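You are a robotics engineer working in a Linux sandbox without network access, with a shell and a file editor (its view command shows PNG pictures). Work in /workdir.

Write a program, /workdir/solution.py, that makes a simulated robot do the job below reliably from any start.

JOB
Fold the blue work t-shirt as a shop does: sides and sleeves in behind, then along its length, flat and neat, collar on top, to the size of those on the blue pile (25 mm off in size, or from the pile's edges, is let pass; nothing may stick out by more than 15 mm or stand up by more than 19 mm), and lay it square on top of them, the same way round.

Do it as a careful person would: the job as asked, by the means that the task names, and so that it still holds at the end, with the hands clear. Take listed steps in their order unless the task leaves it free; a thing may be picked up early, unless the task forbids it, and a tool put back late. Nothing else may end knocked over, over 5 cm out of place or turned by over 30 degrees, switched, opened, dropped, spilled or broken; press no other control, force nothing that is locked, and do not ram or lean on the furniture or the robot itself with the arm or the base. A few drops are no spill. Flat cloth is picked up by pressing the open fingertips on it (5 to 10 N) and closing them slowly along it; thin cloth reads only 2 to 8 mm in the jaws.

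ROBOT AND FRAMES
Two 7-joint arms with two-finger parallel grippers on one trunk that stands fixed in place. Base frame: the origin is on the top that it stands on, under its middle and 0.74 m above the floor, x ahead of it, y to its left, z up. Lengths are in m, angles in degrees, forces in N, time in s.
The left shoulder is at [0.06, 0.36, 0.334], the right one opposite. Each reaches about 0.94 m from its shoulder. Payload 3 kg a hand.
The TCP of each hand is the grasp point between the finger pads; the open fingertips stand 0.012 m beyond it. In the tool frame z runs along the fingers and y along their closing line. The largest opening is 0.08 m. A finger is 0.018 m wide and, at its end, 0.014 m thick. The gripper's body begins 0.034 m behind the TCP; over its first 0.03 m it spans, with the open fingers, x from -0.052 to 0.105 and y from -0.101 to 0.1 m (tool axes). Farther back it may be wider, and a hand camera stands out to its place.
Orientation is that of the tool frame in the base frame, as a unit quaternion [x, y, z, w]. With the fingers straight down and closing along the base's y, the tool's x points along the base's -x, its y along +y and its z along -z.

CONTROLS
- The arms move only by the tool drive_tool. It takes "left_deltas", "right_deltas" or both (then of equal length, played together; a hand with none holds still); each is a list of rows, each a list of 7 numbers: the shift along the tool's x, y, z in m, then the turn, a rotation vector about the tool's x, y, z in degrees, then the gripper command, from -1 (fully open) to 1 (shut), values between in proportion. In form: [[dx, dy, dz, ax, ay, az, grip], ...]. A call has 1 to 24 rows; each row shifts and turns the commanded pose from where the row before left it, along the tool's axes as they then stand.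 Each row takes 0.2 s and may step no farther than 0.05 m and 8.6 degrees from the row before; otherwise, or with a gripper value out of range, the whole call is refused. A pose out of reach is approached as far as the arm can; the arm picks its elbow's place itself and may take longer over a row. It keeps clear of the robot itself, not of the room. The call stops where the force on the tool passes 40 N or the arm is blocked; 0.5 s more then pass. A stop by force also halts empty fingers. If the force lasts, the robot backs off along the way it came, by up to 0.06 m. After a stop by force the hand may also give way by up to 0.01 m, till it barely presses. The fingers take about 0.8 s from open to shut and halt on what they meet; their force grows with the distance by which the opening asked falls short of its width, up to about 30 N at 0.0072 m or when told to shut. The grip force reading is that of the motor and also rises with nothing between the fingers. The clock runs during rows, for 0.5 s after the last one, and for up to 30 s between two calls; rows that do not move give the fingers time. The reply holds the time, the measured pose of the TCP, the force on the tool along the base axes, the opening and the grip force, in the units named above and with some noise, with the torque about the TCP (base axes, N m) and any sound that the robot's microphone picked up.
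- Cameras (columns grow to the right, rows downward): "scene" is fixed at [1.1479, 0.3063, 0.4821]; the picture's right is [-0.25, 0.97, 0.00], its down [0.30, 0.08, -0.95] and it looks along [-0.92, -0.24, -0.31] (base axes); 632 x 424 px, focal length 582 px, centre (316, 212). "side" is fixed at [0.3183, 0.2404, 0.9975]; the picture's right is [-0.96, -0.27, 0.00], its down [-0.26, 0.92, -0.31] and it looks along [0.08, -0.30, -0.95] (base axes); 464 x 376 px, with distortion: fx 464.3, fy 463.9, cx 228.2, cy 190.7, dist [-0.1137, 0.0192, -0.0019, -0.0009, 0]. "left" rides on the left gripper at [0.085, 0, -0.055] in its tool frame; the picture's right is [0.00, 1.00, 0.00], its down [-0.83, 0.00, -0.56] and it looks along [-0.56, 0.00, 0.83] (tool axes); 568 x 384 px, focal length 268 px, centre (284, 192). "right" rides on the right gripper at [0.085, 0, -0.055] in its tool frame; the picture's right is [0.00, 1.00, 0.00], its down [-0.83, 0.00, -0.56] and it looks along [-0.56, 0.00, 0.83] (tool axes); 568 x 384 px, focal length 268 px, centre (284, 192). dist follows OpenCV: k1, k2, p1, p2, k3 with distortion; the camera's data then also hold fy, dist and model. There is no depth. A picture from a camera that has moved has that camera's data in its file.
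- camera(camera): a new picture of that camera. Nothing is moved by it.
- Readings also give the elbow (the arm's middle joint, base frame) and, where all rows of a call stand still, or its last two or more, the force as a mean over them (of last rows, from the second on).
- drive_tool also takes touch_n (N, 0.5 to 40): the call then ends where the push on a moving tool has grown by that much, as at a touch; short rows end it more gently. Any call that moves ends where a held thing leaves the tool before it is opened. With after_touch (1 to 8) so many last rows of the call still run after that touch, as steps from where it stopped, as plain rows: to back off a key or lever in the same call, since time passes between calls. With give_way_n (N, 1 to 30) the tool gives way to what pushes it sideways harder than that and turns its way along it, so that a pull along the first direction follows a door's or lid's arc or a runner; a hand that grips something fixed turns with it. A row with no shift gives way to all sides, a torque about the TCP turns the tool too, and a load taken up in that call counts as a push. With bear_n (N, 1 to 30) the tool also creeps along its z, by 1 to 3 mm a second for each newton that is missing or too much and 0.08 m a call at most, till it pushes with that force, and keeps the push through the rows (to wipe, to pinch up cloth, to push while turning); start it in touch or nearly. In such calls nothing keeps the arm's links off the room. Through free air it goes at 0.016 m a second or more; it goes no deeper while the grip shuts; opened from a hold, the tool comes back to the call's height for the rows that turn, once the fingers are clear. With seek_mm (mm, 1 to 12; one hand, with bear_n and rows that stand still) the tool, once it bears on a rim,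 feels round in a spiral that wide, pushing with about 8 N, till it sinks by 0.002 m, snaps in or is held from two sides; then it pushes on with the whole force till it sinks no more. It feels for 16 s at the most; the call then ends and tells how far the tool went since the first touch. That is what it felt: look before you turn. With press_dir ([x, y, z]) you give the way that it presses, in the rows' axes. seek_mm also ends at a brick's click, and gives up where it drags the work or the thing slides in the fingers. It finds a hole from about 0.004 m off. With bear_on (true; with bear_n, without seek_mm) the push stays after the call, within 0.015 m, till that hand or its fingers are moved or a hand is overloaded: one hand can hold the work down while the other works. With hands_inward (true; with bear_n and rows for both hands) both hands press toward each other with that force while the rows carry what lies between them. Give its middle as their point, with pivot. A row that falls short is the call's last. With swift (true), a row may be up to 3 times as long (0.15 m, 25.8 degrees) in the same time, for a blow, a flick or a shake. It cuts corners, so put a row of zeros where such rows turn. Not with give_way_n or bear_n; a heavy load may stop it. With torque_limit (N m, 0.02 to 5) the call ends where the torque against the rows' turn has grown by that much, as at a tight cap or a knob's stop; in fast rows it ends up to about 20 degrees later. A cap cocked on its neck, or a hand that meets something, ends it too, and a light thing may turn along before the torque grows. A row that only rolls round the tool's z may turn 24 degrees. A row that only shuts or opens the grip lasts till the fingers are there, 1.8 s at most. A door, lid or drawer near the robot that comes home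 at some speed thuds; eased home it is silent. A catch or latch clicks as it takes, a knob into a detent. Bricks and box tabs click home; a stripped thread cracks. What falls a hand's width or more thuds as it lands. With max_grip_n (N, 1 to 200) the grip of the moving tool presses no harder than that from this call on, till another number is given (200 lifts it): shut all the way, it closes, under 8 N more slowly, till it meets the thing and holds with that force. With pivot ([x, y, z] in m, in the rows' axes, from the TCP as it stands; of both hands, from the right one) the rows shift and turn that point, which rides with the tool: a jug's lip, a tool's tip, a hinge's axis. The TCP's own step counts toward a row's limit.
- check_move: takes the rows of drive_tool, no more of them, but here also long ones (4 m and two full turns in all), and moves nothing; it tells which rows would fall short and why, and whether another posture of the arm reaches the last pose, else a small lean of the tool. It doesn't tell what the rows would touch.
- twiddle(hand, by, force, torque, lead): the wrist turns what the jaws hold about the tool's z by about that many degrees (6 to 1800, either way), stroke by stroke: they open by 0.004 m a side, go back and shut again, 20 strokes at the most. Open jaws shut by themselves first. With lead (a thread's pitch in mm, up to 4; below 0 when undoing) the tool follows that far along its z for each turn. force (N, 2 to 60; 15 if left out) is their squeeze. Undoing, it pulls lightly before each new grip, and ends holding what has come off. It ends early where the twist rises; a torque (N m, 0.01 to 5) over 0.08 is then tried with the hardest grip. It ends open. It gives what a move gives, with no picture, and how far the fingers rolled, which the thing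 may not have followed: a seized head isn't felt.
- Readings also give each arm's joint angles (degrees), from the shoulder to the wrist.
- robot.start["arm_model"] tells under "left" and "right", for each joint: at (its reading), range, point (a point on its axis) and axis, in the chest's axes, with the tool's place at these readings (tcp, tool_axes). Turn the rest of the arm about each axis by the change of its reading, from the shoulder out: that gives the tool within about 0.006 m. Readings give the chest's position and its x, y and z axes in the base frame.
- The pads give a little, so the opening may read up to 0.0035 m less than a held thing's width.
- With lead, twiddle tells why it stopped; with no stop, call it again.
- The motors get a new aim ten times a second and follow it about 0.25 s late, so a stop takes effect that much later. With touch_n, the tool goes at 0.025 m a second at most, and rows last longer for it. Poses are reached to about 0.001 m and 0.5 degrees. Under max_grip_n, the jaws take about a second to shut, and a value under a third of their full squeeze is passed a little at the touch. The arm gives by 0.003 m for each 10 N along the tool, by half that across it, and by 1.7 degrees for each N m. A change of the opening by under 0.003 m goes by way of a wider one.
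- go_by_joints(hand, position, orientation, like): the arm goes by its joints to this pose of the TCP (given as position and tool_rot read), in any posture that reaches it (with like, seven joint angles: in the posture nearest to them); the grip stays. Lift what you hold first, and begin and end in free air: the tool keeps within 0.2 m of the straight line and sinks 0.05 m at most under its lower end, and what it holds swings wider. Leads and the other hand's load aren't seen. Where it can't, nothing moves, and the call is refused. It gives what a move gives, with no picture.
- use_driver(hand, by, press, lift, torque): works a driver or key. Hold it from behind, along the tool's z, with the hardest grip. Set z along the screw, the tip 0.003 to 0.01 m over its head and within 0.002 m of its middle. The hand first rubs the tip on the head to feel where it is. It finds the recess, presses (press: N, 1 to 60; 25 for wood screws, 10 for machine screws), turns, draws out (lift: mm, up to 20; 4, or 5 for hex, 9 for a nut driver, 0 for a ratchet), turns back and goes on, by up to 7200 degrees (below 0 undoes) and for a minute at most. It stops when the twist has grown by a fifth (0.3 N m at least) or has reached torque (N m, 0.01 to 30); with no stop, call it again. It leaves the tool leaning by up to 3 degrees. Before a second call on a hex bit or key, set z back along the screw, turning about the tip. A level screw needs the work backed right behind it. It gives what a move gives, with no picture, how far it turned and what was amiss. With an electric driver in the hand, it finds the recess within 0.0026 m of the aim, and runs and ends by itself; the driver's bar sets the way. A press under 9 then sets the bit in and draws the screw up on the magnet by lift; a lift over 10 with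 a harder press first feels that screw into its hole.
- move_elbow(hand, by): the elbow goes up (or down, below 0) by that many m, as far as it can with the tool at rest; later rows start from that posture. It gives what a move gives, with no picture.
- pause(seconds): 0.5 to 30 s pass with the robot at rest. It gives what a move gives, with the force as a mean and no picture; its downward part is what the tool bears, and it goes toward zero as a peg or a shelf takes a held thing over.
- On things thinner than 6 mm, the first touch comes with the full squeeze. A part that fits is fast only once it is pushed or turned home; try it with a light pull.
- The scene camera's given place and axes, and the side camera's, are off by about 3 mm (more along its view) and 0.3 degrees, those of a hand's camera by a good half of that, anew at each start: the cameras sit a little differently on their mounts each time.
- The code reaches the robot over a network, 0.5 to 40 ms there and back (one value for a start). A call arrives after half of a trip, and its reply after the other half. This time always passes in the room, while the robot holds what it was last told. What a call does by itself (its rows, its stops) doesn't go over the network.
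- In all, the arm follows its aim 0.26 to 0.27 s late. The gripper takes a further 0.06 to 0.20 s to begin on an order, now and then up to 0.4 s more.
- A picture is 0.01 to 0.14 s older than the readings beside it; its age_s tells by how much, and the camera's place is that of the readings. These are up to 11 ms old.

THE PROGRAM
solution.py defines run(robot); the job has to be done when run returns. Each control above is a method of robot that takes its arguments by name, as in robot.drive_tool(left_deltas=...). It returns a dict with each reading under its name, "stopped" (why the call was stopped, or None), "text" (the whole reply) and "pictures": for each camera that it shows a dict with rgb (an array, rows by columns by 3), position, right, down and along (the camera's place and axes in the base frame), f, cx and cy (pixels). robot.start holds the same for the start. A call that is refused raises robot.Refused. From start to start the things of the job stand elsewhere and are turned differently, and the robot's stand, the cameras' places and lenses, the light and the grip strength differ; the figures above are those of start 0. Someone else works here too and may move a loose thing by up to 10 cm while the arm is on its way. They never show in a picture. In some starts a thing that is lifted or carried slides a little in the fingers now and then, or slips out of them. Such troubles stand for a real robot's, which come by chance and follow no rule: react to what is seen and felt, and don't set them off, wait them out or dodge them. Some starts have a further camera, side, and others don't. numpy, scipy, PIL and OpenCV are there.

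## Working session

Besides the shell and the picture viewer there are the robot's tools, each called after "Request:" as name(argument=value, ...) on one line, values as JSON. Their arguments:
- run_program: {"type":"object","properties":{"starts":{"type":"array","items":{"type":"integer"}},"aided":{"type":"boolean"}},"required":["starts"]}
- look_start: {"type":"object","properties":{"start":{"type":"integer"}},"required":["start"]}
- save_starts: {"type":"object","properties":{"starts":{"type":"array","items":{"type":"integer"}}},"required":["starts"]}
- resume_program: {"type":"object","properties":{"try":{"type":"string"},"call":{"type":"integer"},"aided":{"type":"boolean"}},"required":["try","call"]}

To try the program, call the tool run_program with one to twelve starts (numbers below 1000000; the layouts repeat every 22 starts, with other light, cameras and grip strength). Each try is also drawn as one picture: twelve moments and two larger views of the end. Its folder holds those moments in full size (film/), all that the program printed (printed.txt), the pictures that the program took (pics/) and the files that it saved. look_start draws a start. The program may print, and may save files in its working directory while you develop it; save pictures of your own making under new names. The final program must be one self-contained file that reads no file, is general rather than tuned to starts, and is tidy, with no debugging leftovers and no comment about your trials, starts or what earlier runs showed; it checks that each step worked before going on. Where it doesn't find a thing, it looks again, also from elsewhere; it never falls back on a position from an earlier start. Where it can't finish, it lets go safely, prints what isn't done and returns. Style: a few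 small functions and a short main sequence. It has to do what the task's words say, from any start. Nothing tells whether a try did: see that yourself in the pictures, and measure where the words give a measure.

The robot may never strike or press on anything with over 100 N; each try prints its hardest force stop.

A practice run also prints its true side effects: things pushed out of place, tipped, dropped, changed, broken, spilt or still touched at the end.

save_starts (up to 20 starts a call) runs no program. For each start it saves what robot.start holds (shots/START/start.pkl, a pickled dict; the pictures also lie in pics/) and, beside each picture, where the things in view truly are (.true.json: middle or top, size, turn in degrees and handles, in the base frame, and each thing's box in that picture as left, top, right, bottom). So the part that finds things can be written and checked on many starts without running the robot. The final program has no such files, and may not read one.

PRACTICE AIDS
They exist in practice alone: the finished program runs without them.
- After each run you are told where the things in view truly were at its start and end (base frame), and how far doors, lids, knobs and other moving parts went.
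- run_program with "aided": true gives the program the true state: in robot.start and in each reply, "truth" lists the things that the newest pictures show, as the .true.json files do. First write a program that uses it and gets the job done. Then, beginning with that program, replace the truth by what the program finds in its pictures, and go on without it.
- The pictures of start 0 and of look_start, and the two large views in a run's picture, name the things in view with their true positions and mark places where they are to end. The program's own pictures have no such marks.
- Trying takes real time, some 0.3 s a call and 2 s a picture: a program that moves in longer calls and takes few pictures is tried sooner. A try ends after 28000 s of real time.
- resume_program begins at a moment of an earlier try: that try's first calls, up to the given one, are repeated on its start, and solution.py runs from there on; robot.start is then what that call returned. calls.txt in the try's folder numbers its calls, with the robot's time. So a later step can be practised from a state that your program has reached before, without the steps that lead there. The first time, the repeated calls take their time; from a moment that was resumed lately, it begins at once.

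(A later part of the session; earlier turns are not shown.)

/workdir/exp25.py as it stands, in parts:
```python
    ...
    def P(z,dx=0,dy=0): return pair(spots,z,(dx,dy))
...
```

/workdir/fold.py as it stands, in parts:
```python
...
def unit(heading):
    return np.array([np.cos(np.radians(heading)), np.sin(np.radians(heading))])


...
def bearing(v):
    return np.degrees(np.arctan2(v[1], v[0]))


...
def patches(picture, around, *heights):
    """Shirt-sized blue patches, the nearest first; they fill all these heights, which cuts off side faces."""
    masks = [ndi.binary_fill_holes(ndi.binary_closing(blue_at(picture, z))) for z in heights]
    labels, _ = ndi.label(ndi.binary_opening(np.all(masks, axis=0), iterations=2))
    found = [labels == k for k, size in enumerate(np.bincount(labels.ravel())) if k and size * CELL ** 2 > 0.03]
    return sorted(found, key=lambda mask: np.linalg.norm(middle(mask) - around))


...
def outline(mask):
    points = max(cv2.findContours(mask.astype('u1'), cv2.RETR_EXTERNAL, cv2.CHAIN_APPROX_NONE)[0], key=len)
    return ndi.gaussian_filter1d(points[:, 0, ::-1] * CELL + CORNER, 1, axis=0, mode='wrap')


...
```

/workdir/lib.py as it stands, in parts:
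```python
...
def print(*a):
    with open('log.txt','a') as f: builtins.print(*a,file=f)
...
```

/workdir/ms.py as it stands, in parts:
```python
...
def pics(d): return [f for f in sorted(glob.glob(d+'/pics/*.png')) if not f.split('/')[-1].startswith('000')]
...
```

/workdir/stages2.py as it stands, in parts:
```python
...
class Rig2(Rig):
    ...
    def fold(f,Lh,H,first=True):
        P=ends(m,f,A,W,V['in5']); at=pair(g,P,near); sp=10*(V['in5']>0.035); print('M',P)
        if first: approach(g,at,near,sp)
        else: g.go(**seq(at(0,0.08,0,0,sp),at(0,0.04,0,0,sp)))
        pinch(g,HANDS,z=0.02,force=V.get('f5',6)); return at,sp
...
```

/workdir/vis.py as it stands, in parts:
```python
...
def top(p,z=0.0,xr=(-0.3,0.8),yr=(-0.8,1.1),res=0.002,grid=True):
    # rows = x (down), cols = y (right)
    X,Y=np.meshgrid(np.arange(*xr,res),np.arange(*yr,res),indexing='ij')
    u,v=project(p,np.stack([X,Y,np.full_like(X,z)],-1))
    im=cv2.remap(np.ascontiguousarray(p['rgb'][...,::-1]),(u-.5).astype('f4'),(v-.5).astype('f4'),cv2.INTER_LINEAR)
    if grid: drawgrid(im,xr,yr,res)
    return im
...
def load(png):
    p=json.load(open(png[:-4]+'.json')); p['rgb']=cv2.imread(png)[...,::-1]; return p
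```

```bash
cd /workdir; sed -n 300,375p fold.py; cat idx.py pick.py hm.py
```

```text
def sides(shirt, down):
    """The shirt's left and right edge, this far down from its collar tips."""
    along, across = axes(shirt.heading)
    return [edge(shirt.mask, shirt.centre + (down - shirt.length / 2) * along, -s * across, 0.22) for s in (1, -1)]


def find_collar(mask):
    """Fits the line of collar and shoulders: the point between the collar tips and the heading to the hem."""
    distance = (ndi.distance_transform_edt(~mask) - ndi.distance_transform_edt(mask)) * CELL
    across = np.linspace(-0.19, 0.19, 51)
    drop = np.interp(abs(across), [0, 0.03, 0.055, 0.076, 0.092, 0.2125], [0.022, 0.02, 0.013, 0, 0.013, 0.063])
    line = np.c_[drop, across]

    def fit(origins, heading):
        points = origins[:, None] + np.r_[line, line[::5] + [0.04, 0]] @ axes(heading)
        off = ndi.map_coordinates(distance, cells(points), order=1, cval=1)
        misfit = np.minimum(abs(off[:, :51]), 0.015).mean(1) + 0.02 * (off[:, 51:] > 0).mean(1)
        return misfit.min(), heading, *origins[misfit.argmin()]

    rim = outline(mask)[::3]
    _, heading, *origin = min(fit(rim - 0.022 * unit(a), a) for a in range(-180, 180, 4))
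    around = origin + np.mgrid[-8:9, -8:9].reshape(2, -1).T * 0.001
    misfit, heading, *origin = min(fit(around, a) for a in heading + np.arange(-4, 4.1, 0.5))
    return (mask, np.array(origin), heading) if misfit < 0.0045 and middle(mask)[1] < 0.45 else None


def see_work(arms, height, accept, otherwise):
    """What accept makes of the shirt at the work place, as the left hand sees it."""
    views = [looking([0.45, y], z) for y, z in ((-0.09, 0.42), (0.0, 0.48))]
    return search(arms, 'left', views, WORK, [height], lambda m: accept(m) if middle(m)[1] < 0.05 else None, otherwise)


def see_folded(arms, lengths, width, otherwise):
    """The strip or the folded shirt, if it is of about this size."""
    def accept(mask):
        shirt = box(mask, 90)
        fits = lengths[0] < shirt.length < lengths[1] and abs(shirt.width - width) < 0.05
        return shirt if fits and abs(shirt.heading - 90) < 20 else None

    return see_work(arms, 0.01, accept, otherwise)


# ---------------------------------------------------------------- the pile

def hover(p):
    """The left hand's pose raised, and moved out to where the arm need not fold up tight."""
    out = p[:2] - BASE['left']
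    return np.r_[BASE['left'] + out * max(1, 0.335 / np.linalg.norm(out)), 0.15, p[3:]]


def halfway(home):
    """Place and heading at which the pile is half turned, clear of the arm's foot."""
    chord = unit(55) - unit(home.heading)
    return home.centre + max(0.22, (0.8 - home.centre[1]) / chord[1]) * chord, 55


class Pile:
    """The blue pile, which the left hand slides over the bench."""

    def __init__(self, arms):
        self.arms, self.home, self.expected = arms, None, (BASE['left'] + [0.2, 0.3], None)
        self.see()
        self.length, self.width = self.box.length + 0.02, self.box.width + 0.008

    def see(self):
        around, heading = self.expected

        def accept(mask):
            pile = box(mask, heading)
            return pile if pile.centre[1] > 0.08 and 0.3 < pile.length < 0.44 and 0.23 < pile.width < 0.36 else None

        views = [looking([np.clip(x + 0.13, 0.32, 0.52), min(y, 0.72)], 0.48)
                 for x, y in (around, (0.2, 0.72), (0.38, 0.55), (0.38, 0.25))]
        self.box = search(self.arms, 'left', views, around, [0.01, PILE_TOP - 0.01], accept, 'the pile is not found')
"""idx.py RUN camera stage [nth] -> 's:idx,...'"""
import sys,glob,re
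run,cam,st=sys.argv[1:4]; n=int(sys.argv[4]) if len(sys.argv)>4 else 0; out=[]
for d in sorted(glob.glob(f'runs/{run}_start*'),key=lambda d:int(d.split('start')[1])):
    L=[m for m in re.findall(r'pic (\d+) (\w+) ?(\w*)',open(d+'/log.txt').read()) if m[1]==cam and m[2]==st.strip('-')]
    if len(L)>(n if n>=0 else -n-1): out.append(f"{d.split('start')[1]}:{L[n][0]}")
print(','.join(out))
"""pick.py RUN 'start:idx,start:idx,...' z x0 x1 y0 y1 res cols  (top views)   or  pick.py RUN list raw cols w"""
import sys,cv2,numpy as np,vis,ms
run=sys.argv[1]; L=[tuple(map(int,a.split(':'))) for a in sys.argv[2].split(',')]
if sys.argv[3]=='raw':
    ms.tile([(f'{s} #{i}',cv2.imread(ms.pics(ms.tries(run,[s])[0])[i])) for s,i in L],int(sys.argv[4]),int(sys.argv[5])); sys.exit()
z=float(sys.argv[3]); b=[float(a) for a in sys.argv[4:]]; ims=[]
for s,i in L:
    im=vis.top(vis.load(ms.pics(ms.tries(run,[s])[0])[i]),z,b[0:2],b[2:4],b[4]); im=(255*(im/255.)**0.7).astype('u1')
    cv2.putText(im,f'{s} #{i}',(30,32),0,.6,(0,0,255),2); ims.append(im)
c=int(b[5])
while len(ims)%c: ims.append(0*ims[0])
cv2.imwrite('pics/s.png',np.vstack([np.hstack(ims[i:i+c]) for i in range(0,len(ims),c)]))
"""hm.py RUN 'start:idx,...' x0 x1 y0 y1 res cols : plane-sweep height maps from pictures idx, idx+1"""
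import sys,cv2,numpy as np,vis,ms
from scipy import ndimage as ndi
from see import blueness
import os; Z0=float(os.environ.get("Z0",0))
def height(A,B,xr,yr,res,zs=np.arange(-0.01,0.12,0.002)):
    C=[];T=[]
    def prep(p):
        g=np.log(p['rgb'].astype('f4').sum(2)+10); g=cv2.GaussianBlur(g,(0,0),0.8)-cv2.GaussianBlur(g,(0,0),3.5); return dict(p,rgb=np.dstack([g,g,g]))
    a,b=prep(A),prep(B)
    for z in zs:
        u=vis.top(a,z,xr,yr,res,False)[...,0]; v=vis.top(b,z,xr,yr,res,False)[...,0]; s=0.006/res; f=lambda x:cv2.GaussianBlur(x,(0,0),s)
        C.append(1-f(u*v)/np.sqrt(f(u*u)*f(v*v)+1e-12)); T.append(vis.top(A,z,xr,yr,res,False))
    C=np.array(C); S=np.zeros_like(C)
    for ax in (1,2):
        for d in (1,-1):
            c=np.moveaxis(C,ax,0)[::d]; L=np.zeros_like(c); L[0]=c[0]
                p=L[i-1]; m=p.min(0); q=np.minimum(p,np.minimum(np.r_[p[1:],p[-1:]],np.r_[p[:1],p[:-1]])+0.25); L[i]=c[i]+np.minimum(q,m+3.5)-m
            S+=np.moveaxis(L[::d],0,ax)
    k=S.argmin(0); return ndi.gaussian_filter(zs[k],1),np.take_along_axis(np.array(T),k[None,...,None],0)[0]
if __name__=='__main__':
    run=sys.argv[1]; L=[tuple(map(int,a.split(':'))) for a in sys.argv[2].split(',')]; b=[float(a) for a in sys.argv[3:]]; ims=[]
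    for s,i in L:
        P=ms.pics(ms.tries(run,[s])[0]); j=next(k for k in range(i+1,len(P)) if P[k].split('_')[-1]==P[i].split('_')[-1]); H,T=height(vis.load(P[i]),vis.load(P[j]),b[0:2],b[2:4],b[4])
        m=ndi.binary_fill_holes(blueness(T[...,::-1])>0.13); im=cv2.applyColorMap(np.clip((H-Z0)/0.06*255,0,255).astype('u1'),cv2.COLORMAP_TURBO); im[~m]=255
        g=T.astype('f4').mean(2); g=np.clip(g/ (np.median(g[m])+1),0.5,1.3); im=np.where(m[...,None],np.clip(im*g[...,None]**1.5,0,255),im).astype('u1')
        vis.drawgrid(im,b[0:2],b[2:4],b[4]); e=ndi.binary_erosion(m,iterations=4)
        cv2.putText(im,f'{s} #{i} med {np.median(H[e])*1e3:.0f} p90 {np.percentile(H[e],90)*1e3:.0f} max {np.percentile(H[e],99.7)*1e3:.0f}',(30,30),0,.5,(0,0,0),1); ims.append(im)
    c=int(b[5])
    while len(ims)%c: ims.append(0*ims[0])
    out=np.vstack([np.hstack(ims[i:i+c]) for i in range(0,len(ims),c)]); bar=cv2.applyColorMap(np.tile(np.linspace(0,255,600).astype('u1'),(16,1)),cv2.COLORMAP_TURBO); out[-16:,:600]=bar
    for k in range(6): cv2.putText(out,str(k*10),(k*100,out.shape[0]-3),0,.45,(255,255,255),1)
    cv2.imwrite('pics/s.png',out)
```

```bash
cd /workdir; cat > an32.py <<'E'
import re,glob,collections
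C=collections.defaultdict(lambda:[0,0,0])
for f in sorted(glob.glob('runs/032_*/log.txt')):
    v=None;side=None;cur=None
    for l in open(f):
        if l.startswith('CYCLE'): v=int(l.split()[1])
        m=re.match(r'\s+GOAL (-?\d+) (\[.*\]) (\S+)',l)
        if m: side=(int(m.group(1)),'hi' if float(m.group(3))>70 else 'lo'); C[v,side][0]+=1; cur=0
        if 'stopped' in l and 'force' in l and l.strip().startswith('!') and side: 
            C[v,side][1]+=1
            if cur==0: C[v,side][2]+=1
            cur=1
for k in sorted(C,key=str): print(k,C[k])
E
python an32.py; grep -c TROUBLE runs/032_*/log.txt; grep -h TROUBLE runs/032_*/log.txt | sort | uniq -c | sort -rn | head -20
```

```text
(0, (-90, 'hi')) [91, 5, 5]
(0, (-90, 'lo')) [74, 1, 1]
(0, (0, 'hi')) [74, 0, 0]
(0, (180, 'hi')) [96, 668, 96]
(0, (90, 'lo')) [165, 3, 3]
(1, (-90, 'hi')) [56, 9, 8]
(1, (-90, 'lo')) [63, 0, 0]
(1, (0, 'hi')) [63, 0, 0]
(1, (180, 'hi')) [64, 448, 64]
(1, (90, 'lo')) [119, 13, 13]
(2, (-90, 'hi')) [61, 0, 0]
(2, (-90, 'lo')) [63, 0, 0]
(2, (0, 'hi')) [63, 0, 0]
(2, (180, 'hi')) [63, 441, 63]
(2, (90, 'lo')) [124, 0, 0]
(3, (-90, 'hi')) [58, 5, 4]
(3, (-90, 'lo')) [65, 0, 0]
(3, (0, 'hi')) [65, 3, 3]
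(3, (180, 'hi')) [65, 447, 65]
(3, (90, 'lo')) [123, 3, 3]
runs/032_start122420/log.txt:26
runs/032_start132097/log.txt:27
runs/032_start243841/log.txt:26
runs/032_start306018/log.txt:27
runs/032_start362776/log.txt:27
runs/032_start444329/log.txt:20
runs/032_start51552/log.txt:24
runs/032_start520621/log.txt:27
runs/032_start81581/log.txt:27
runs/032_start873705/log.txt:27
runs/032_start874920/log.txt:27
runs/032_start965662/log.txt:27
    136     TROUBLE require:39 stopped in row 4 (left hand): the force on the tool passed its limit at 40 N (the readings are from after the stop); the commanded pose is now the measured one
     77     TROUBLE require:39 stopped in row 5 (left hand): the force on the tool passed its limit at 40 N (the readings are from after the stop); the commanded pose is now the measured one
     26     TROUBLE require:39 stopped in row 3 (left hand): the force on the tool passed its limit at 40 N (the readings are from after the stop); the commanded pose is now the measured one
     25     TROUBLE require:39 stopped in row 6 (left hand): the force on the tool passed its limit at 40 N (the readings are from after the stop); the commanded pose is now the measured one
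     24     TROUBLE put_back:431 the pile is not found
      4     TROUBLE require:39 stopped in row 5 (left hand): the force on the tool passed its limit at 42 N (the readings are from after the stop); the commanded pose is now the measured one
      3     TROUBLE require:39 stopped in row 7 (left hand): the force on the tool passed its limit at 40 N (the readings are from after the stop); the commanded pose is now the measured one
      2     TROUBLE require:39 stopped in row 6 (left hand): the force on the tool passed its limit at 42 N (the readings are from after the stop); the commanded pose is now the measured one
      2     TROUBLE require:39 stopped in row 6 (left hand): the force on the tool passed its limit at 41 N (the readings are from after the stop); the commanded pose is now the measured one
      2     TROUBLE require:39 stopped in row 5 (left hand): the force on the tool passed its limit at 41 N (the readings are from after the stop); the commanded pose is now the measured one
      2     TROUBLE push:411 the pile is not found
      2     TROUBLE fetch:417 the pile is not found
      1     TROUBLE require:39 stopped in row 7 (left hand): the force on the tool passed its limit at 43 N (the readings are from after the stop); the commanded pose is now the measured one
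      1     TROUBLE require:39 stopped in row 7 (left hand): the force on the tool passed its limit at 42 N (the readings are from after the stop); the commanded pose is now the measured one
      1     TROUBLE require:39 stopped in row 7 (left hand): the force on the tool passed its limit at 41 N (the readings are from after the stop); the commanded pose is now the measured one
      1     TROUBLE require:39 stopped in row 6 (left hand): the force on the tool passed its limit at 44 N (the readings are from after the stop); the commanded pose is now the measured one
      1     TROUBLE require:39 stopped in row 5 (left hand): the force on the tool passed its limit at 43 N (the readings are from after the stop); the commanded pose is now the measured one
      1     TROUBLE require:39 stopped in row 4 (left hand): the force on the tool passed its limit at 49 N (the readings are from after the stop); the commanded pose is now the measured one
      1     TROUBLE require:39 stopped in row 4 (left hand): the force on the tool passed its limit at 44 N (the readings are from after the stop); the commanded pose is now the measured one
```

```bash
cd /workdir; for s in 122420 444329 51552; do echo == $s; grep -n -m1 -B22 "pile is not found" runs/032_start$s/log.txt | cut -c1-200; done
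```

```text
== 122420
1142-[804 2979s 1734.5] push:409  l[0.376,0.717,0.034] F[2,0,5] w80.3 q[-56,28,5,129,14,40,25]
1143-    ! stopped in row 5 (left hand): the force on the tool passed its limit at 40 N (the readings are from after the stop); the commanded pose is now the measured one
1144-[805 2982s 1736.0] push:409  l[0.377,0.691,0.034] F[-1,-1,7] w80.3 q[-55,26,6,133,16,37,25]
1145-    ! stopped in row 5 (left hand): the force on the tool passed its limit at 42 N (the readings are from after the stop); the commanded pose is now the measured one
1146-    TROUBLE require:39 stopped in row 5 (left hand): the force on the tool passed its limit at 42 N (the readings are from after the stop); the commanded pose is now the measured one
1147-[806 2983s 1737.6] fold_and_stack:634  l[0.378,0.69,0.158] F w80.3 q[-54,9,4,134,14,54,28] r[0.519,-0.439,0.25] F w79.5 q[-8,-8,-1,140,0,47,-40]
1148-[807 2984s 1738.4] fold_and_stack:634 J r[0.52,-0.44,0.25] F w79.5 q[-8,-7,-1,140,0,47,-40]
1149-[808 2985s 1740.7] fold_and_stack:634 J l[0.52,0.44,0.25] F w80.3 q[-12,-7,3,140,0,47,-40]
1150-[809 2988s 1743.3] put_back:431 J l[0.503,0.21,0.48] F w80.3 q[14,6,0,87,9,120,17]
1151-  pic 113 left put_back:431 ('top', 0.044)
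1152-    box [0.377 0.541] 89.781 0.442 0.278
1153-    box [ 0.375 -0.193] 91.396 0.348 0.281
1154-[811 2990s 1745.8] put_back:431 J l[0.33,0.72,0.48] F w80.3 q[-38,-5,-3,102,-23,108,-44]
1155-  pic 114 left put_back:431 ('top', 0.044)
1156-    box [0.377 0.549] 89.099 0.457 0.273
1157-[813 2992s 1747.3] put_back:431 J l[0.51,0.549,0.48] F w80.3 q[-18,10,0,82,-12,120,-20]
1158-  pic 115 left put_back:431 ('top', 0.044)
1159-    box [0.377 0.546] 89.913 0.452 0.278
1160-[815 2994s 1749.7] put_back:431 J l[0.51,0.251,0.48] F w80.3 q[10,6,1,87,6,120,12]
1161-  pic 116 left put_back:431 ('top', 0.044)
1162-    box [0.377 0.542] 90.004 0.444 0.278
1163-    box [ 0.374 -0.172] 90.952 0.305 0.28
1164:    TROUBLE put_back:431 the pile is not found
== 444329
734-[525 2610s 1126.7] push:410  l[0.276,0.648,0.15] F w80.0 q[-35,-10,-16,161,-31,34,-60]
735-[526 2612s 1129.2] push:411 J l[0.319,0.72,0.48] F w80.0 q[-40,-6,-3,104,-23,107,-44]
736-  pic 74 left push:411 ('top', 0.047)
737-    box [0.164 0.806] 52.828 0.355 0.273
738-    GOAL -90 [0.284 0.616] 15.3
739-[528 2614s 1132.1] push:404 J l[0.055,0.98,0.15] F w80.0 q[-91,30,-3,103,14,57,41]
740-[529 2615s 1133.8] push:407  l[0.055,0.98,0.017] F w80.0 q[-92,44,-1,101,16,45,38]
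741-[530 2620s 1137.6] push:409  l[0.225,0.878,0.018] F w80.0 q[-79,35,5,119,12,36,38]
742-[531 2641s 1141.1] push:409  l[0.305,0.815,0.017] F w80.0 q[-72,33,8,124,8,34,33]
743-[532 2642s 1142.6] push:410  l[0.304,0.813,0.149] F w80.0 q[-73,16,9,126,9,49,35]
744-[533 2643s 1144.9] push:411 J l[0.413,0.616,0.48] F w80.0 q[-37,-3,9,99,-16,114,-30]
745-  pic 75 left push:411 ('top', 0.056)
746-    box [0.332 0.469] 13.023 0.367 0.574
747-[535 2645s 1146.0] push:411 J l[0.329,0.72,0.48] F w80.0 q[-43,-5,1,102,-23,108,-44]
748-  pic 76 left push:411 ('top', 0.056)
749-    box [0.328 0.471] 14.104 0.357 0.57
750-[537 2647s 1147.5] push:411 J l[0.51,0.549,0.48] F w80.0 q[-19,10,2,83,-11,120,-20]
751-  pic 77 left push:411 ('top', 0.056)
752-    box [0.335 0.468] 13.166 0.368 0.578
753-[539 2649s 1149.2] push:411 J l[0.51,0.25,0.48] F w80.0 q[7,6,4,88,6,120,12]
754-  pic 78 left push:411 ('top', 0.056)
755-    box [0.336 0.461] 13.624 0.365 0.593
756:    TROUBLE push:411 the pile is not found
== 51552
1334-[940 3629s 2042.5] push:410  l[0.309,0.637,0.151] F w80.1 q[-33,-8,-13,158,-28,35,-57]
1335-[941 3631s 2044.9] push:411 J l[0.326,0.72,0.48] F w80.1 q[-40,-6,-2,103,-23,107,-44]
1336-  pic 132 left push:411 ('top', 0.053)
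1337-    box [0.202 0.804] 52.445 0.351 0.273
1338-    GOAL -90 [0.309 0.608] 6.1
1339-[943 3635s 2048.0] push:404 J l[0.104,0.989,0.15] F w80.1 q[-87,31,-2,101,15,57,45]
1340-[944 3636s 2049.7] push:407  l[0.104,0.988,0.018] F w80.1 q[-87,45,-1,99,17,46,42]
1341-[945 3644s 2053.6] push:409  l[0.287,0.881,0.017] F w80.1 q[-74,38,6,114,11,38,39]
1342-[946 3676s 2057.4] push:409  l[0.375,0.802,0.018] F w80.1 q[-66,36,10,118,5,38,34]
1343-[947 3678s 2058.9] push:410  l[0.375,0.801,0.15] F w80.1 q[-66,19,10,120,7,52,34]
1344-[948 3680s 2061.1] push:411 J l[0.44,0.607,0.48] F w80.1 q[-30,1,5,94,-16,115,-28]
1345-  pic 133 left push:411 ('top', 0.054)
1346-    box [0.34  0.461] 7.524 0.351 0.569
1347-[950 3682s 2062.5] push:411 J l[0.33,0.72,0.48] F w80.1 q[-37,-5,-4,102,-23,108,-44]
1348-  pic 134 left push:411 ('top', 0.054)
1349-    box [0.337 0.464] 7.722 0.351 0.562
1350-[952 3684s 2063.9] push:411 J l[0.51,0.55,0.48] F w80.1 q[-18,10,0,83,-11,120,-20]
1351-  pic 135 left push:411 ('top', 0.054)
1352-    box [0.342 0.459] 7.419 0.353 0.572
1353-[954 3686s 2065.5] push:411 J l[0.51,0.249,0.48] F w80.1 q[9,6,1,88,6,120,12]
1354-  pic 136 left push:411 ('top', 0.054)
1355-    box [0.34  0.454] 7.391 0.352 0.589
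1356:    TROUBLE push:411 the pile is not found
```

```bash
cd /workdir; L=$(python idx.py 032 left fold_length); echo $L; python pick.py 032 $L 0.008 0.12 0.6 -0.54 0.28 0.0018 4; cp pics/s.png pics/s1.png; L=$(python idx.py 032 left see_packet); echo $L; python pick.py 032 $L 0.015 0.18 0.58 -0.45 0.03 0.00107 4; cp pics/s.png pics/s2.png
```

```text
51552:6,81581:6,122420:6,132097:6,243841:6,306018:6,362776:6,444329:6,520621:6,873705:6,874920:6,965662:6
51552:8,81581:8,122420:8,132097:8,243841:8,306018:8,362776:8,444329:8,520621:8,873705:8,874920:8,965662:8
```

View /workdir/pics/s1.png

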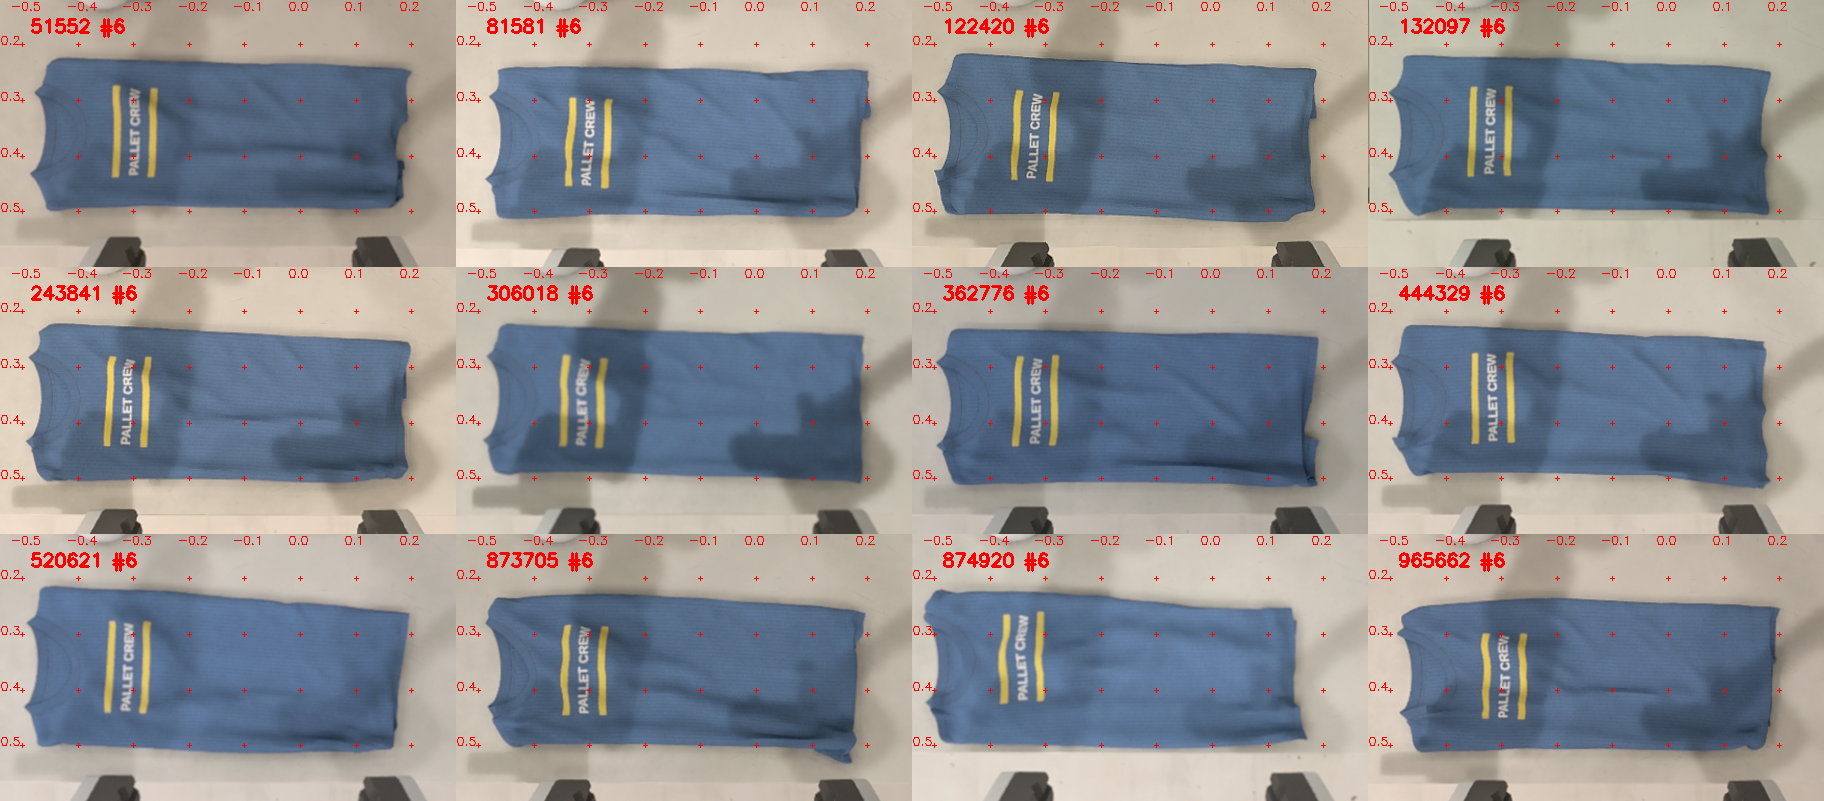

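View /workdir/pics/s2.png

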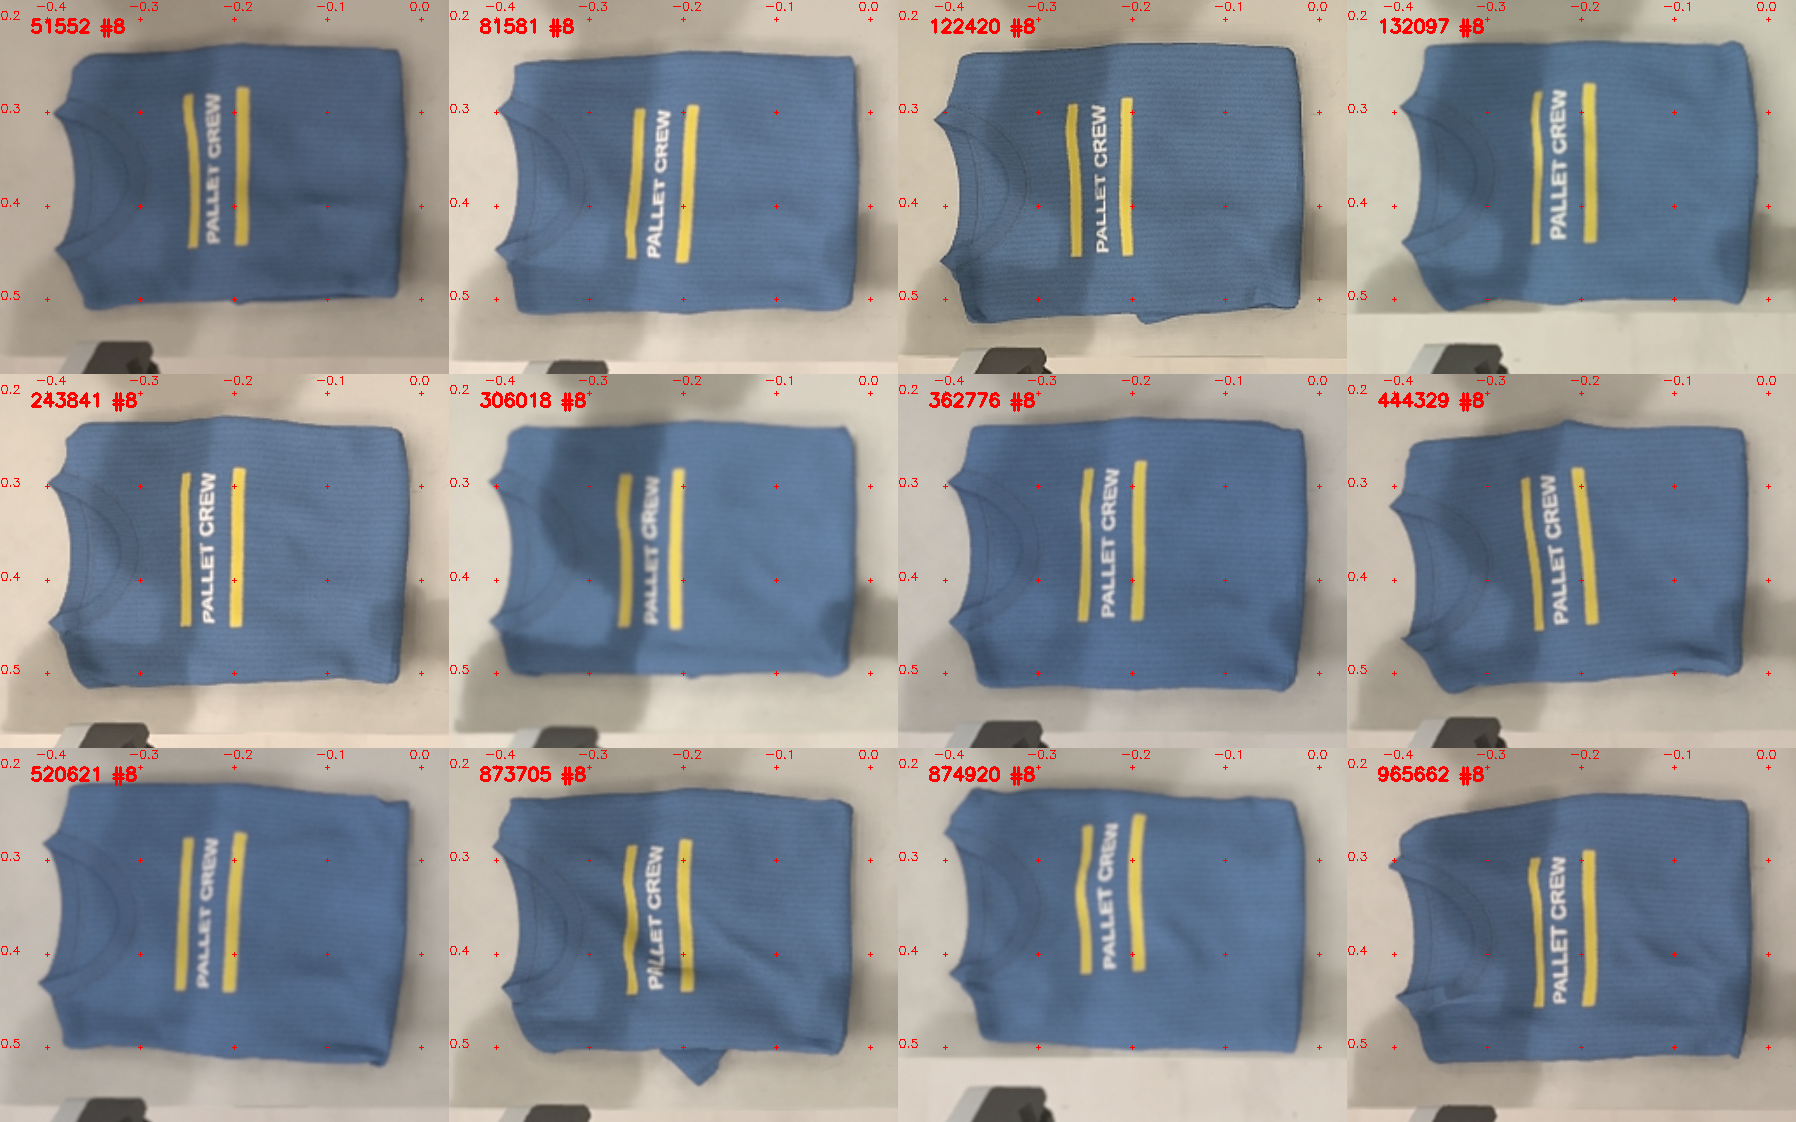

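```bash
cd /workdir; grep -n -A14 "take_hem" runs/032_start873705/log.txt | head -40 | cut -c1-220; L=$(python idx.py 032 left take_hem); echo $L; python pick.py 032 $L 0.004 0.1 0.65 -0.45 0.3 0.0017 4; cp pics/s.png pics/s1.png;  python pick.py 032 873705:6,873705:7,122420:6,122420:7,362776:6,965662:6 0.008 0.3 0.58 0.0 0.26 0.0005 3; cp pics/s.png pics/s2.png
```

```text
28:  pic 5 left take_hem:512 ('top', 0.219)
29:[25 572s 49.3] take_hem:514  l[0.434,0.069,0.034] F w59.7 q[28,24,8,140,-11,16,-34]
30:[26 587s 50.4] take_hem:515  l[0.433,0.068,0.017] F w59.7 q[29,27,7,139,-12,14,-33]
31:[27 630s 53.5] take_hem:515  l[0.433,0.068,0.016] F[0,-1,6] w5.2 q[29,27,7,139,-12,14,-33]
32-[28 689s 56.8] fold_sides:532  l[0.501,0.121,0.538] F w5.2 q[14,-6,13,94,4,96,-63] r[0.48,-0.438,0.539] F w2.7 q[5,-20,-12,107,-5,97,-186]
33-[29 712s 58.8] fold_sides:533  l[0.5,0.142,0.536] F[-1,-3,-1] w5.2 q[13,-8,11,97,4,96,-66] r[0.481,-0.461,0.54] F[1,2,-1] w2.6 q[4,-19,-14,106,-5,97,-189]
34-[30 753s 61.7] fold_sides:535  l[0.22,0.142,0.262] F[0,-3,0] w5.2 q[21,-20,14,151,28,90,-68] r[0.199,-0.462,0.277] F w2.5 q[-2,-37,-17,161,-19,101,-187]
35-[31 812s 64.8] fold_sides:536  l[0.476,0.141,0.022] F[-1,-2,3] w5.1 q[22,26,4,141,-7,14,-57] r[0.472,-0.461,0.022] F w2.6 q[-9,22,-3,149,8,9,-200]
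36-[32 835s 66.4] fold_sides:541  l[0.496,0.142,0.022] F w39.9 q[21,27,4,137,-7,16,-58] r[0.47,-0.482,0.023] F w39.6 q[-17,22,0,148,-1,10,-196]
37-[33 847s 69.9] fold_sides:542  l[0.449,-0.09,0.42] F w79.8 q[33,25,10,72,19,108,46] r[0.548,-0.48,0.2] F w60.0 q[-22,4,8,136,-1,41,-193]
38-  pic 6 left fold_length:561 ('top', 0.038)
39-[35 850s 71.4] fold_length:561  l[0.45,0.013,0.422] F w79.8 q[27,11,8,90,18,107,36]
40-  pic 7 left fold_length:561 ('top', 0.038)
41-    box [ 0.37  -0.151] 87.649 0.668 0.271
42-[37 854s 75.7] fold_length:564 J l[0.262,-0.096,0.15] F w79.8 q[60,9,6,138,0,32,-114]
43-[38 857s 78.8] fold_length:565  l[0.262,-0.096,0.039] F w59.9 q[63,26,2,136,-1,18,-114] r[0.471,-0.105,0.04] F w60.0 q[6,28,22,132,-10,32,-144]
44-[39 865s 79.9] fold_length:566  l[0.262,-0.097,0.019] F w59.9 q[63,29,2,135,-1,16,-113] r[0.468,-0.106,0.02] F w60.0 q[7,30,21,132,-12,29,-143]
45-[40 970s 86.0] fold_length:566  l[0.262,-0.097,0.017] F[-1,2,7] w8.7 q[63,29,2,135,-2,16,-113] r[0.469,-0.105,0.018] F[0,0,6] w6.4 q[7,31,21,132,-12,28,-142]
51552:5,81581:5,122420:5,132097:5,243841:5,306018:5,362776:5,444329:5,520621:5,873705:5,874920:5,965662:5
```

View /workdir/pics/s1.png

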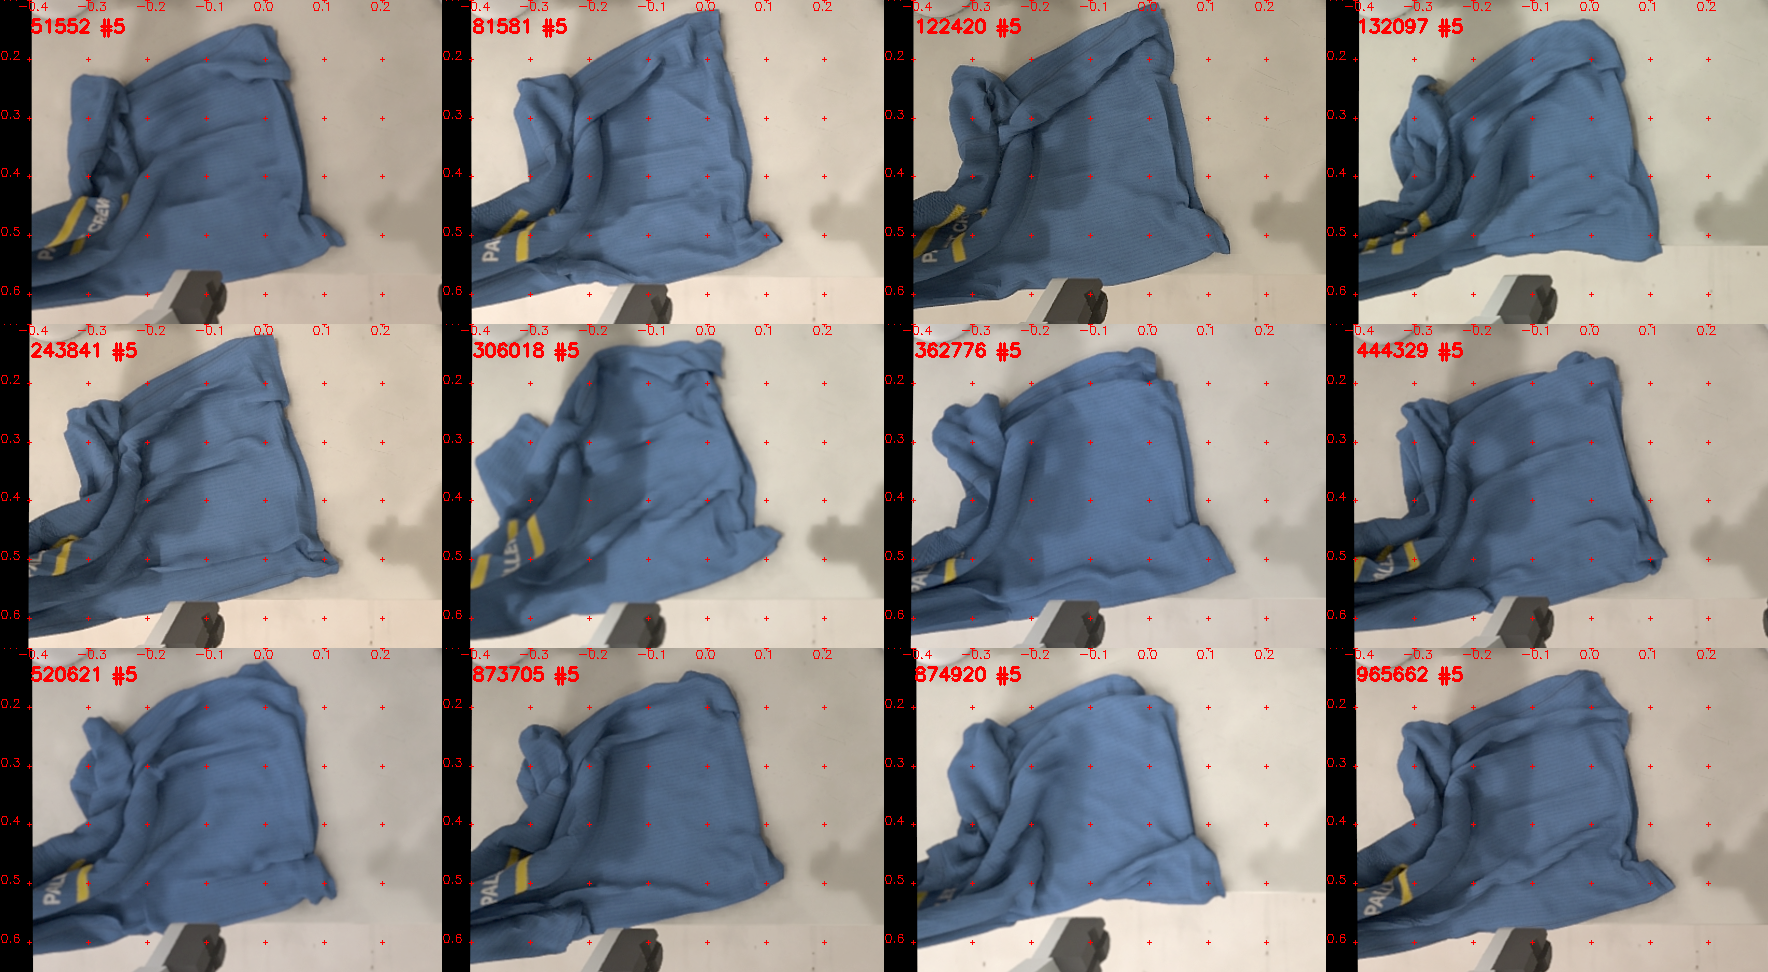

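View /workdir/pics/s2.png

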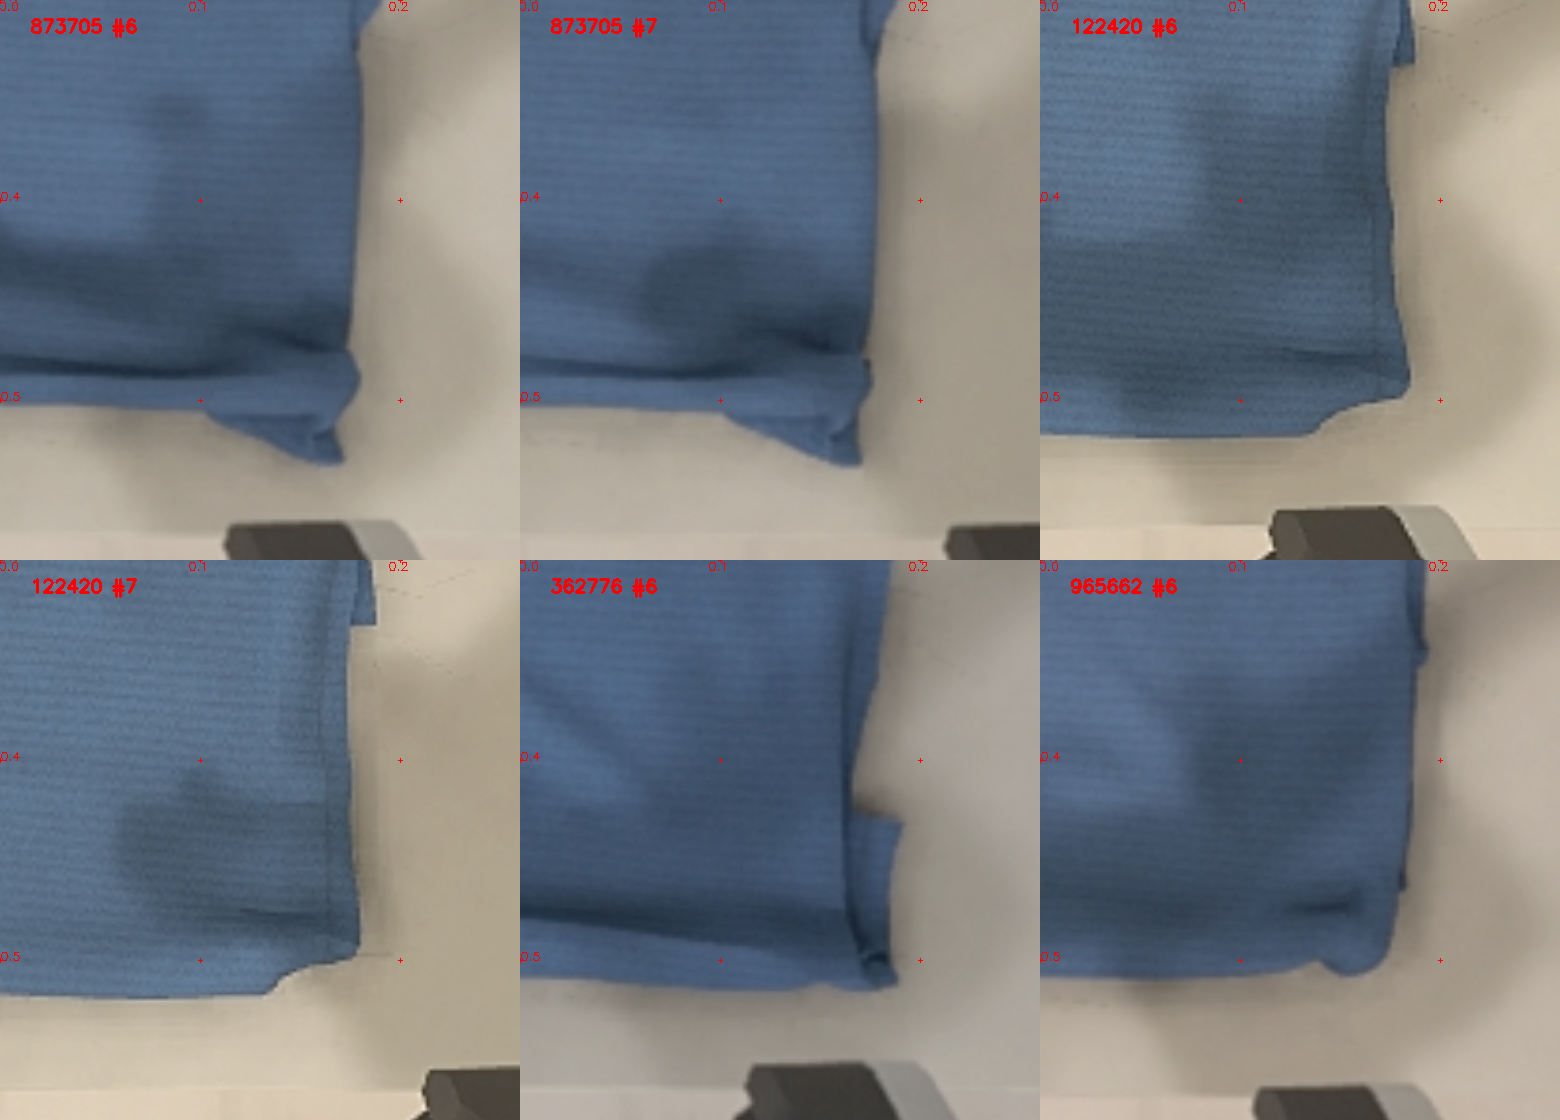

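```bash
cd /workdir; cat > hemstat.py <<'E'
"""hemstat.py RUN... : hem geometry before the pinch, and the far hem corner of the strip"""
import sys,re,glob,cv2,numpy as np,vis,ms,fold
ims=[]
for run in sys.argv[1:]:
    for d in sorted(glob.glob(f'runs/{run}_start*'),key=lambda d:int(d.split('start')[1])):
        L=open(d+'/log.txt').read(); s=int(d.split('start')[1]); P=ms.pics(d)
        a=re.findall(r'pic (\d+) left take_hem',L); b=re.findall(r'pic (\d+) left fold_length',L)
        if not b: continue
        m=fold.patches(vis.load(P[int(a[-1])]),fold.WORK,0.004)[0]; rim=fold.outline(m); near,far=(rim[np.argmax(rim@fold.unit(x))] for x in (140,55))
        p=re.findall(r'take_hem:\d+  l\[([-\d.]+),([-\d.]+),[-\d.]+\] F\S* w([\d.]+)',L)[-1]; p=np.array(p,float)
        u=fold.unit(fold.bearing(far-near)); t=f'{run} {s} L{np.linalg.norm(far-near)*1e3:.0f} f{(far-p[:2])@u*1e3:.0f} w{p[2]}'
        A=vis.top(vis.load(P[int(a[-1])]),0.004,[0.32,0.58],[-0.05,0.16],0.0014,False); cv2.circle(A,(int((p[1]+0.05)/0.0014),int((p[0]-0.32)/0.0014)),4,(0,0,255),-1)
        B=vis.top(vis.load(P[int(b[0])]),0.008,[0.32,0.58],[0.02,0.23],0.0014,False); im=np.hstack([A,B]); im=(255*(im/255.)**0.7).astype('u1'); im[:18]=255; im[:,:2]=0
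        cv2.putText(im,t,(4,14),0,.5,(0,0,0),1); ims.append(im)
while len(ims)%6: ims.append(0*ims[0])
cv2.imwrite('pics/s.png',np.vstack([np.hstack(ims[i:i+6]) for i in range(0,len(ims),6)]))
E
grep -n "def top" -A12 vis.py; python hemstat.py 029 030 031 032; for r in 029 030 031; do head -qn1 runs/${r}_*/log.txt; done
```

```text
12:def top(p,z=0.0,xr=(-0.3,0.8),yr=(-0.8,1.1),res=0.002,grid=True):
13-    # rows = x (down), cols = y (right)
14-    X,Y=np.meshgrid(np.arange(*xr,res),np.arange(*yr,res),indexing='ij')
15-    u,v=project(p,np.stack([X,Y,np.full_like(X,z)],-1))
16-    im=cv2.remap(np.ascontiguousarray(p['rgb'][...,::-1]),(u-.5).astype('f4'),(v-.5).astype('f4'),cv2.INTER_LINEAR)
17-    if grid: drawgrid(im,xr,yr,res)
18-    return im
19-def drawgrid(im,xr,yr,res):
20-    for x in np.arange(np.ceil(xr[0]*10-1e-6),xr[1]*10):
21-        r=int(round((x/10-xr[0])/res)); 
22-        cv2.putText(im,f'{x/10:.1f}',(0,r),0,.4,(0,0,255),1)
23-        for y in np.arange(np.ceil(yr[0]*10-1e-6),yr[1]*10):
24-            c=int(round((y/10-yr[0])/res)); cv2.drawMarker(im,(c,r),(0,0,255),cv2.MARKER_CROSS,5)
12 {'RELAX': 0.008}
13 {'COLLAR_W': 0.006, 'HEM_W': -0.018}
14 {'COLLAR_W': 0.006, 'HEM_W': -0.018, 'RELAX': 0.008, 'LIFT': 0.22}
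15 {'LIFT': 0.25, 'DRAG_Z': 0.13}
16 {'RELAX': 0.008, 'LIFT': 0.24}
17 {'RELAX': 0.015, 'DRAG_Z': 0.13}
18 {'SHOULDER': 0.128, 'TENSION': 1.8}
19 {'COLLAR_W': 0.006, 'HEM_W': -0.03, 'SHOULDER': 0.142, 'RELAX': 0.008}
20 {'RELAX': 0.008, 'LIFT': 0.21, 'DRAG_Z': 0.19}
21 {'RELAX': 0.015, 'HEM_OFF': 0.11, 'COLLAR_W': 0.006}
5 {}
9 {'RELAX': 0.008, 'HEM_OFF': 0.09}
1 {}
3 {}
5 {}
1 {}
2 {}
11 {}
18 {}
4 {}
10 {}
1 {}
1 {}
10 {}
0 A {}
1 B {'HEM_OFF': 0.11}
10 B {}
11 C {'HEM_OFF': 0.11}
2 C {}
3 A {'HEM_OFF': 0.11}
4 B {}
5 C {'HEM_OFF': 0.11}
6 A {}
7 B {'HEM_OFF': 0.11}
8 C {}
9 A {'HEM_OFF': 0.11}
```

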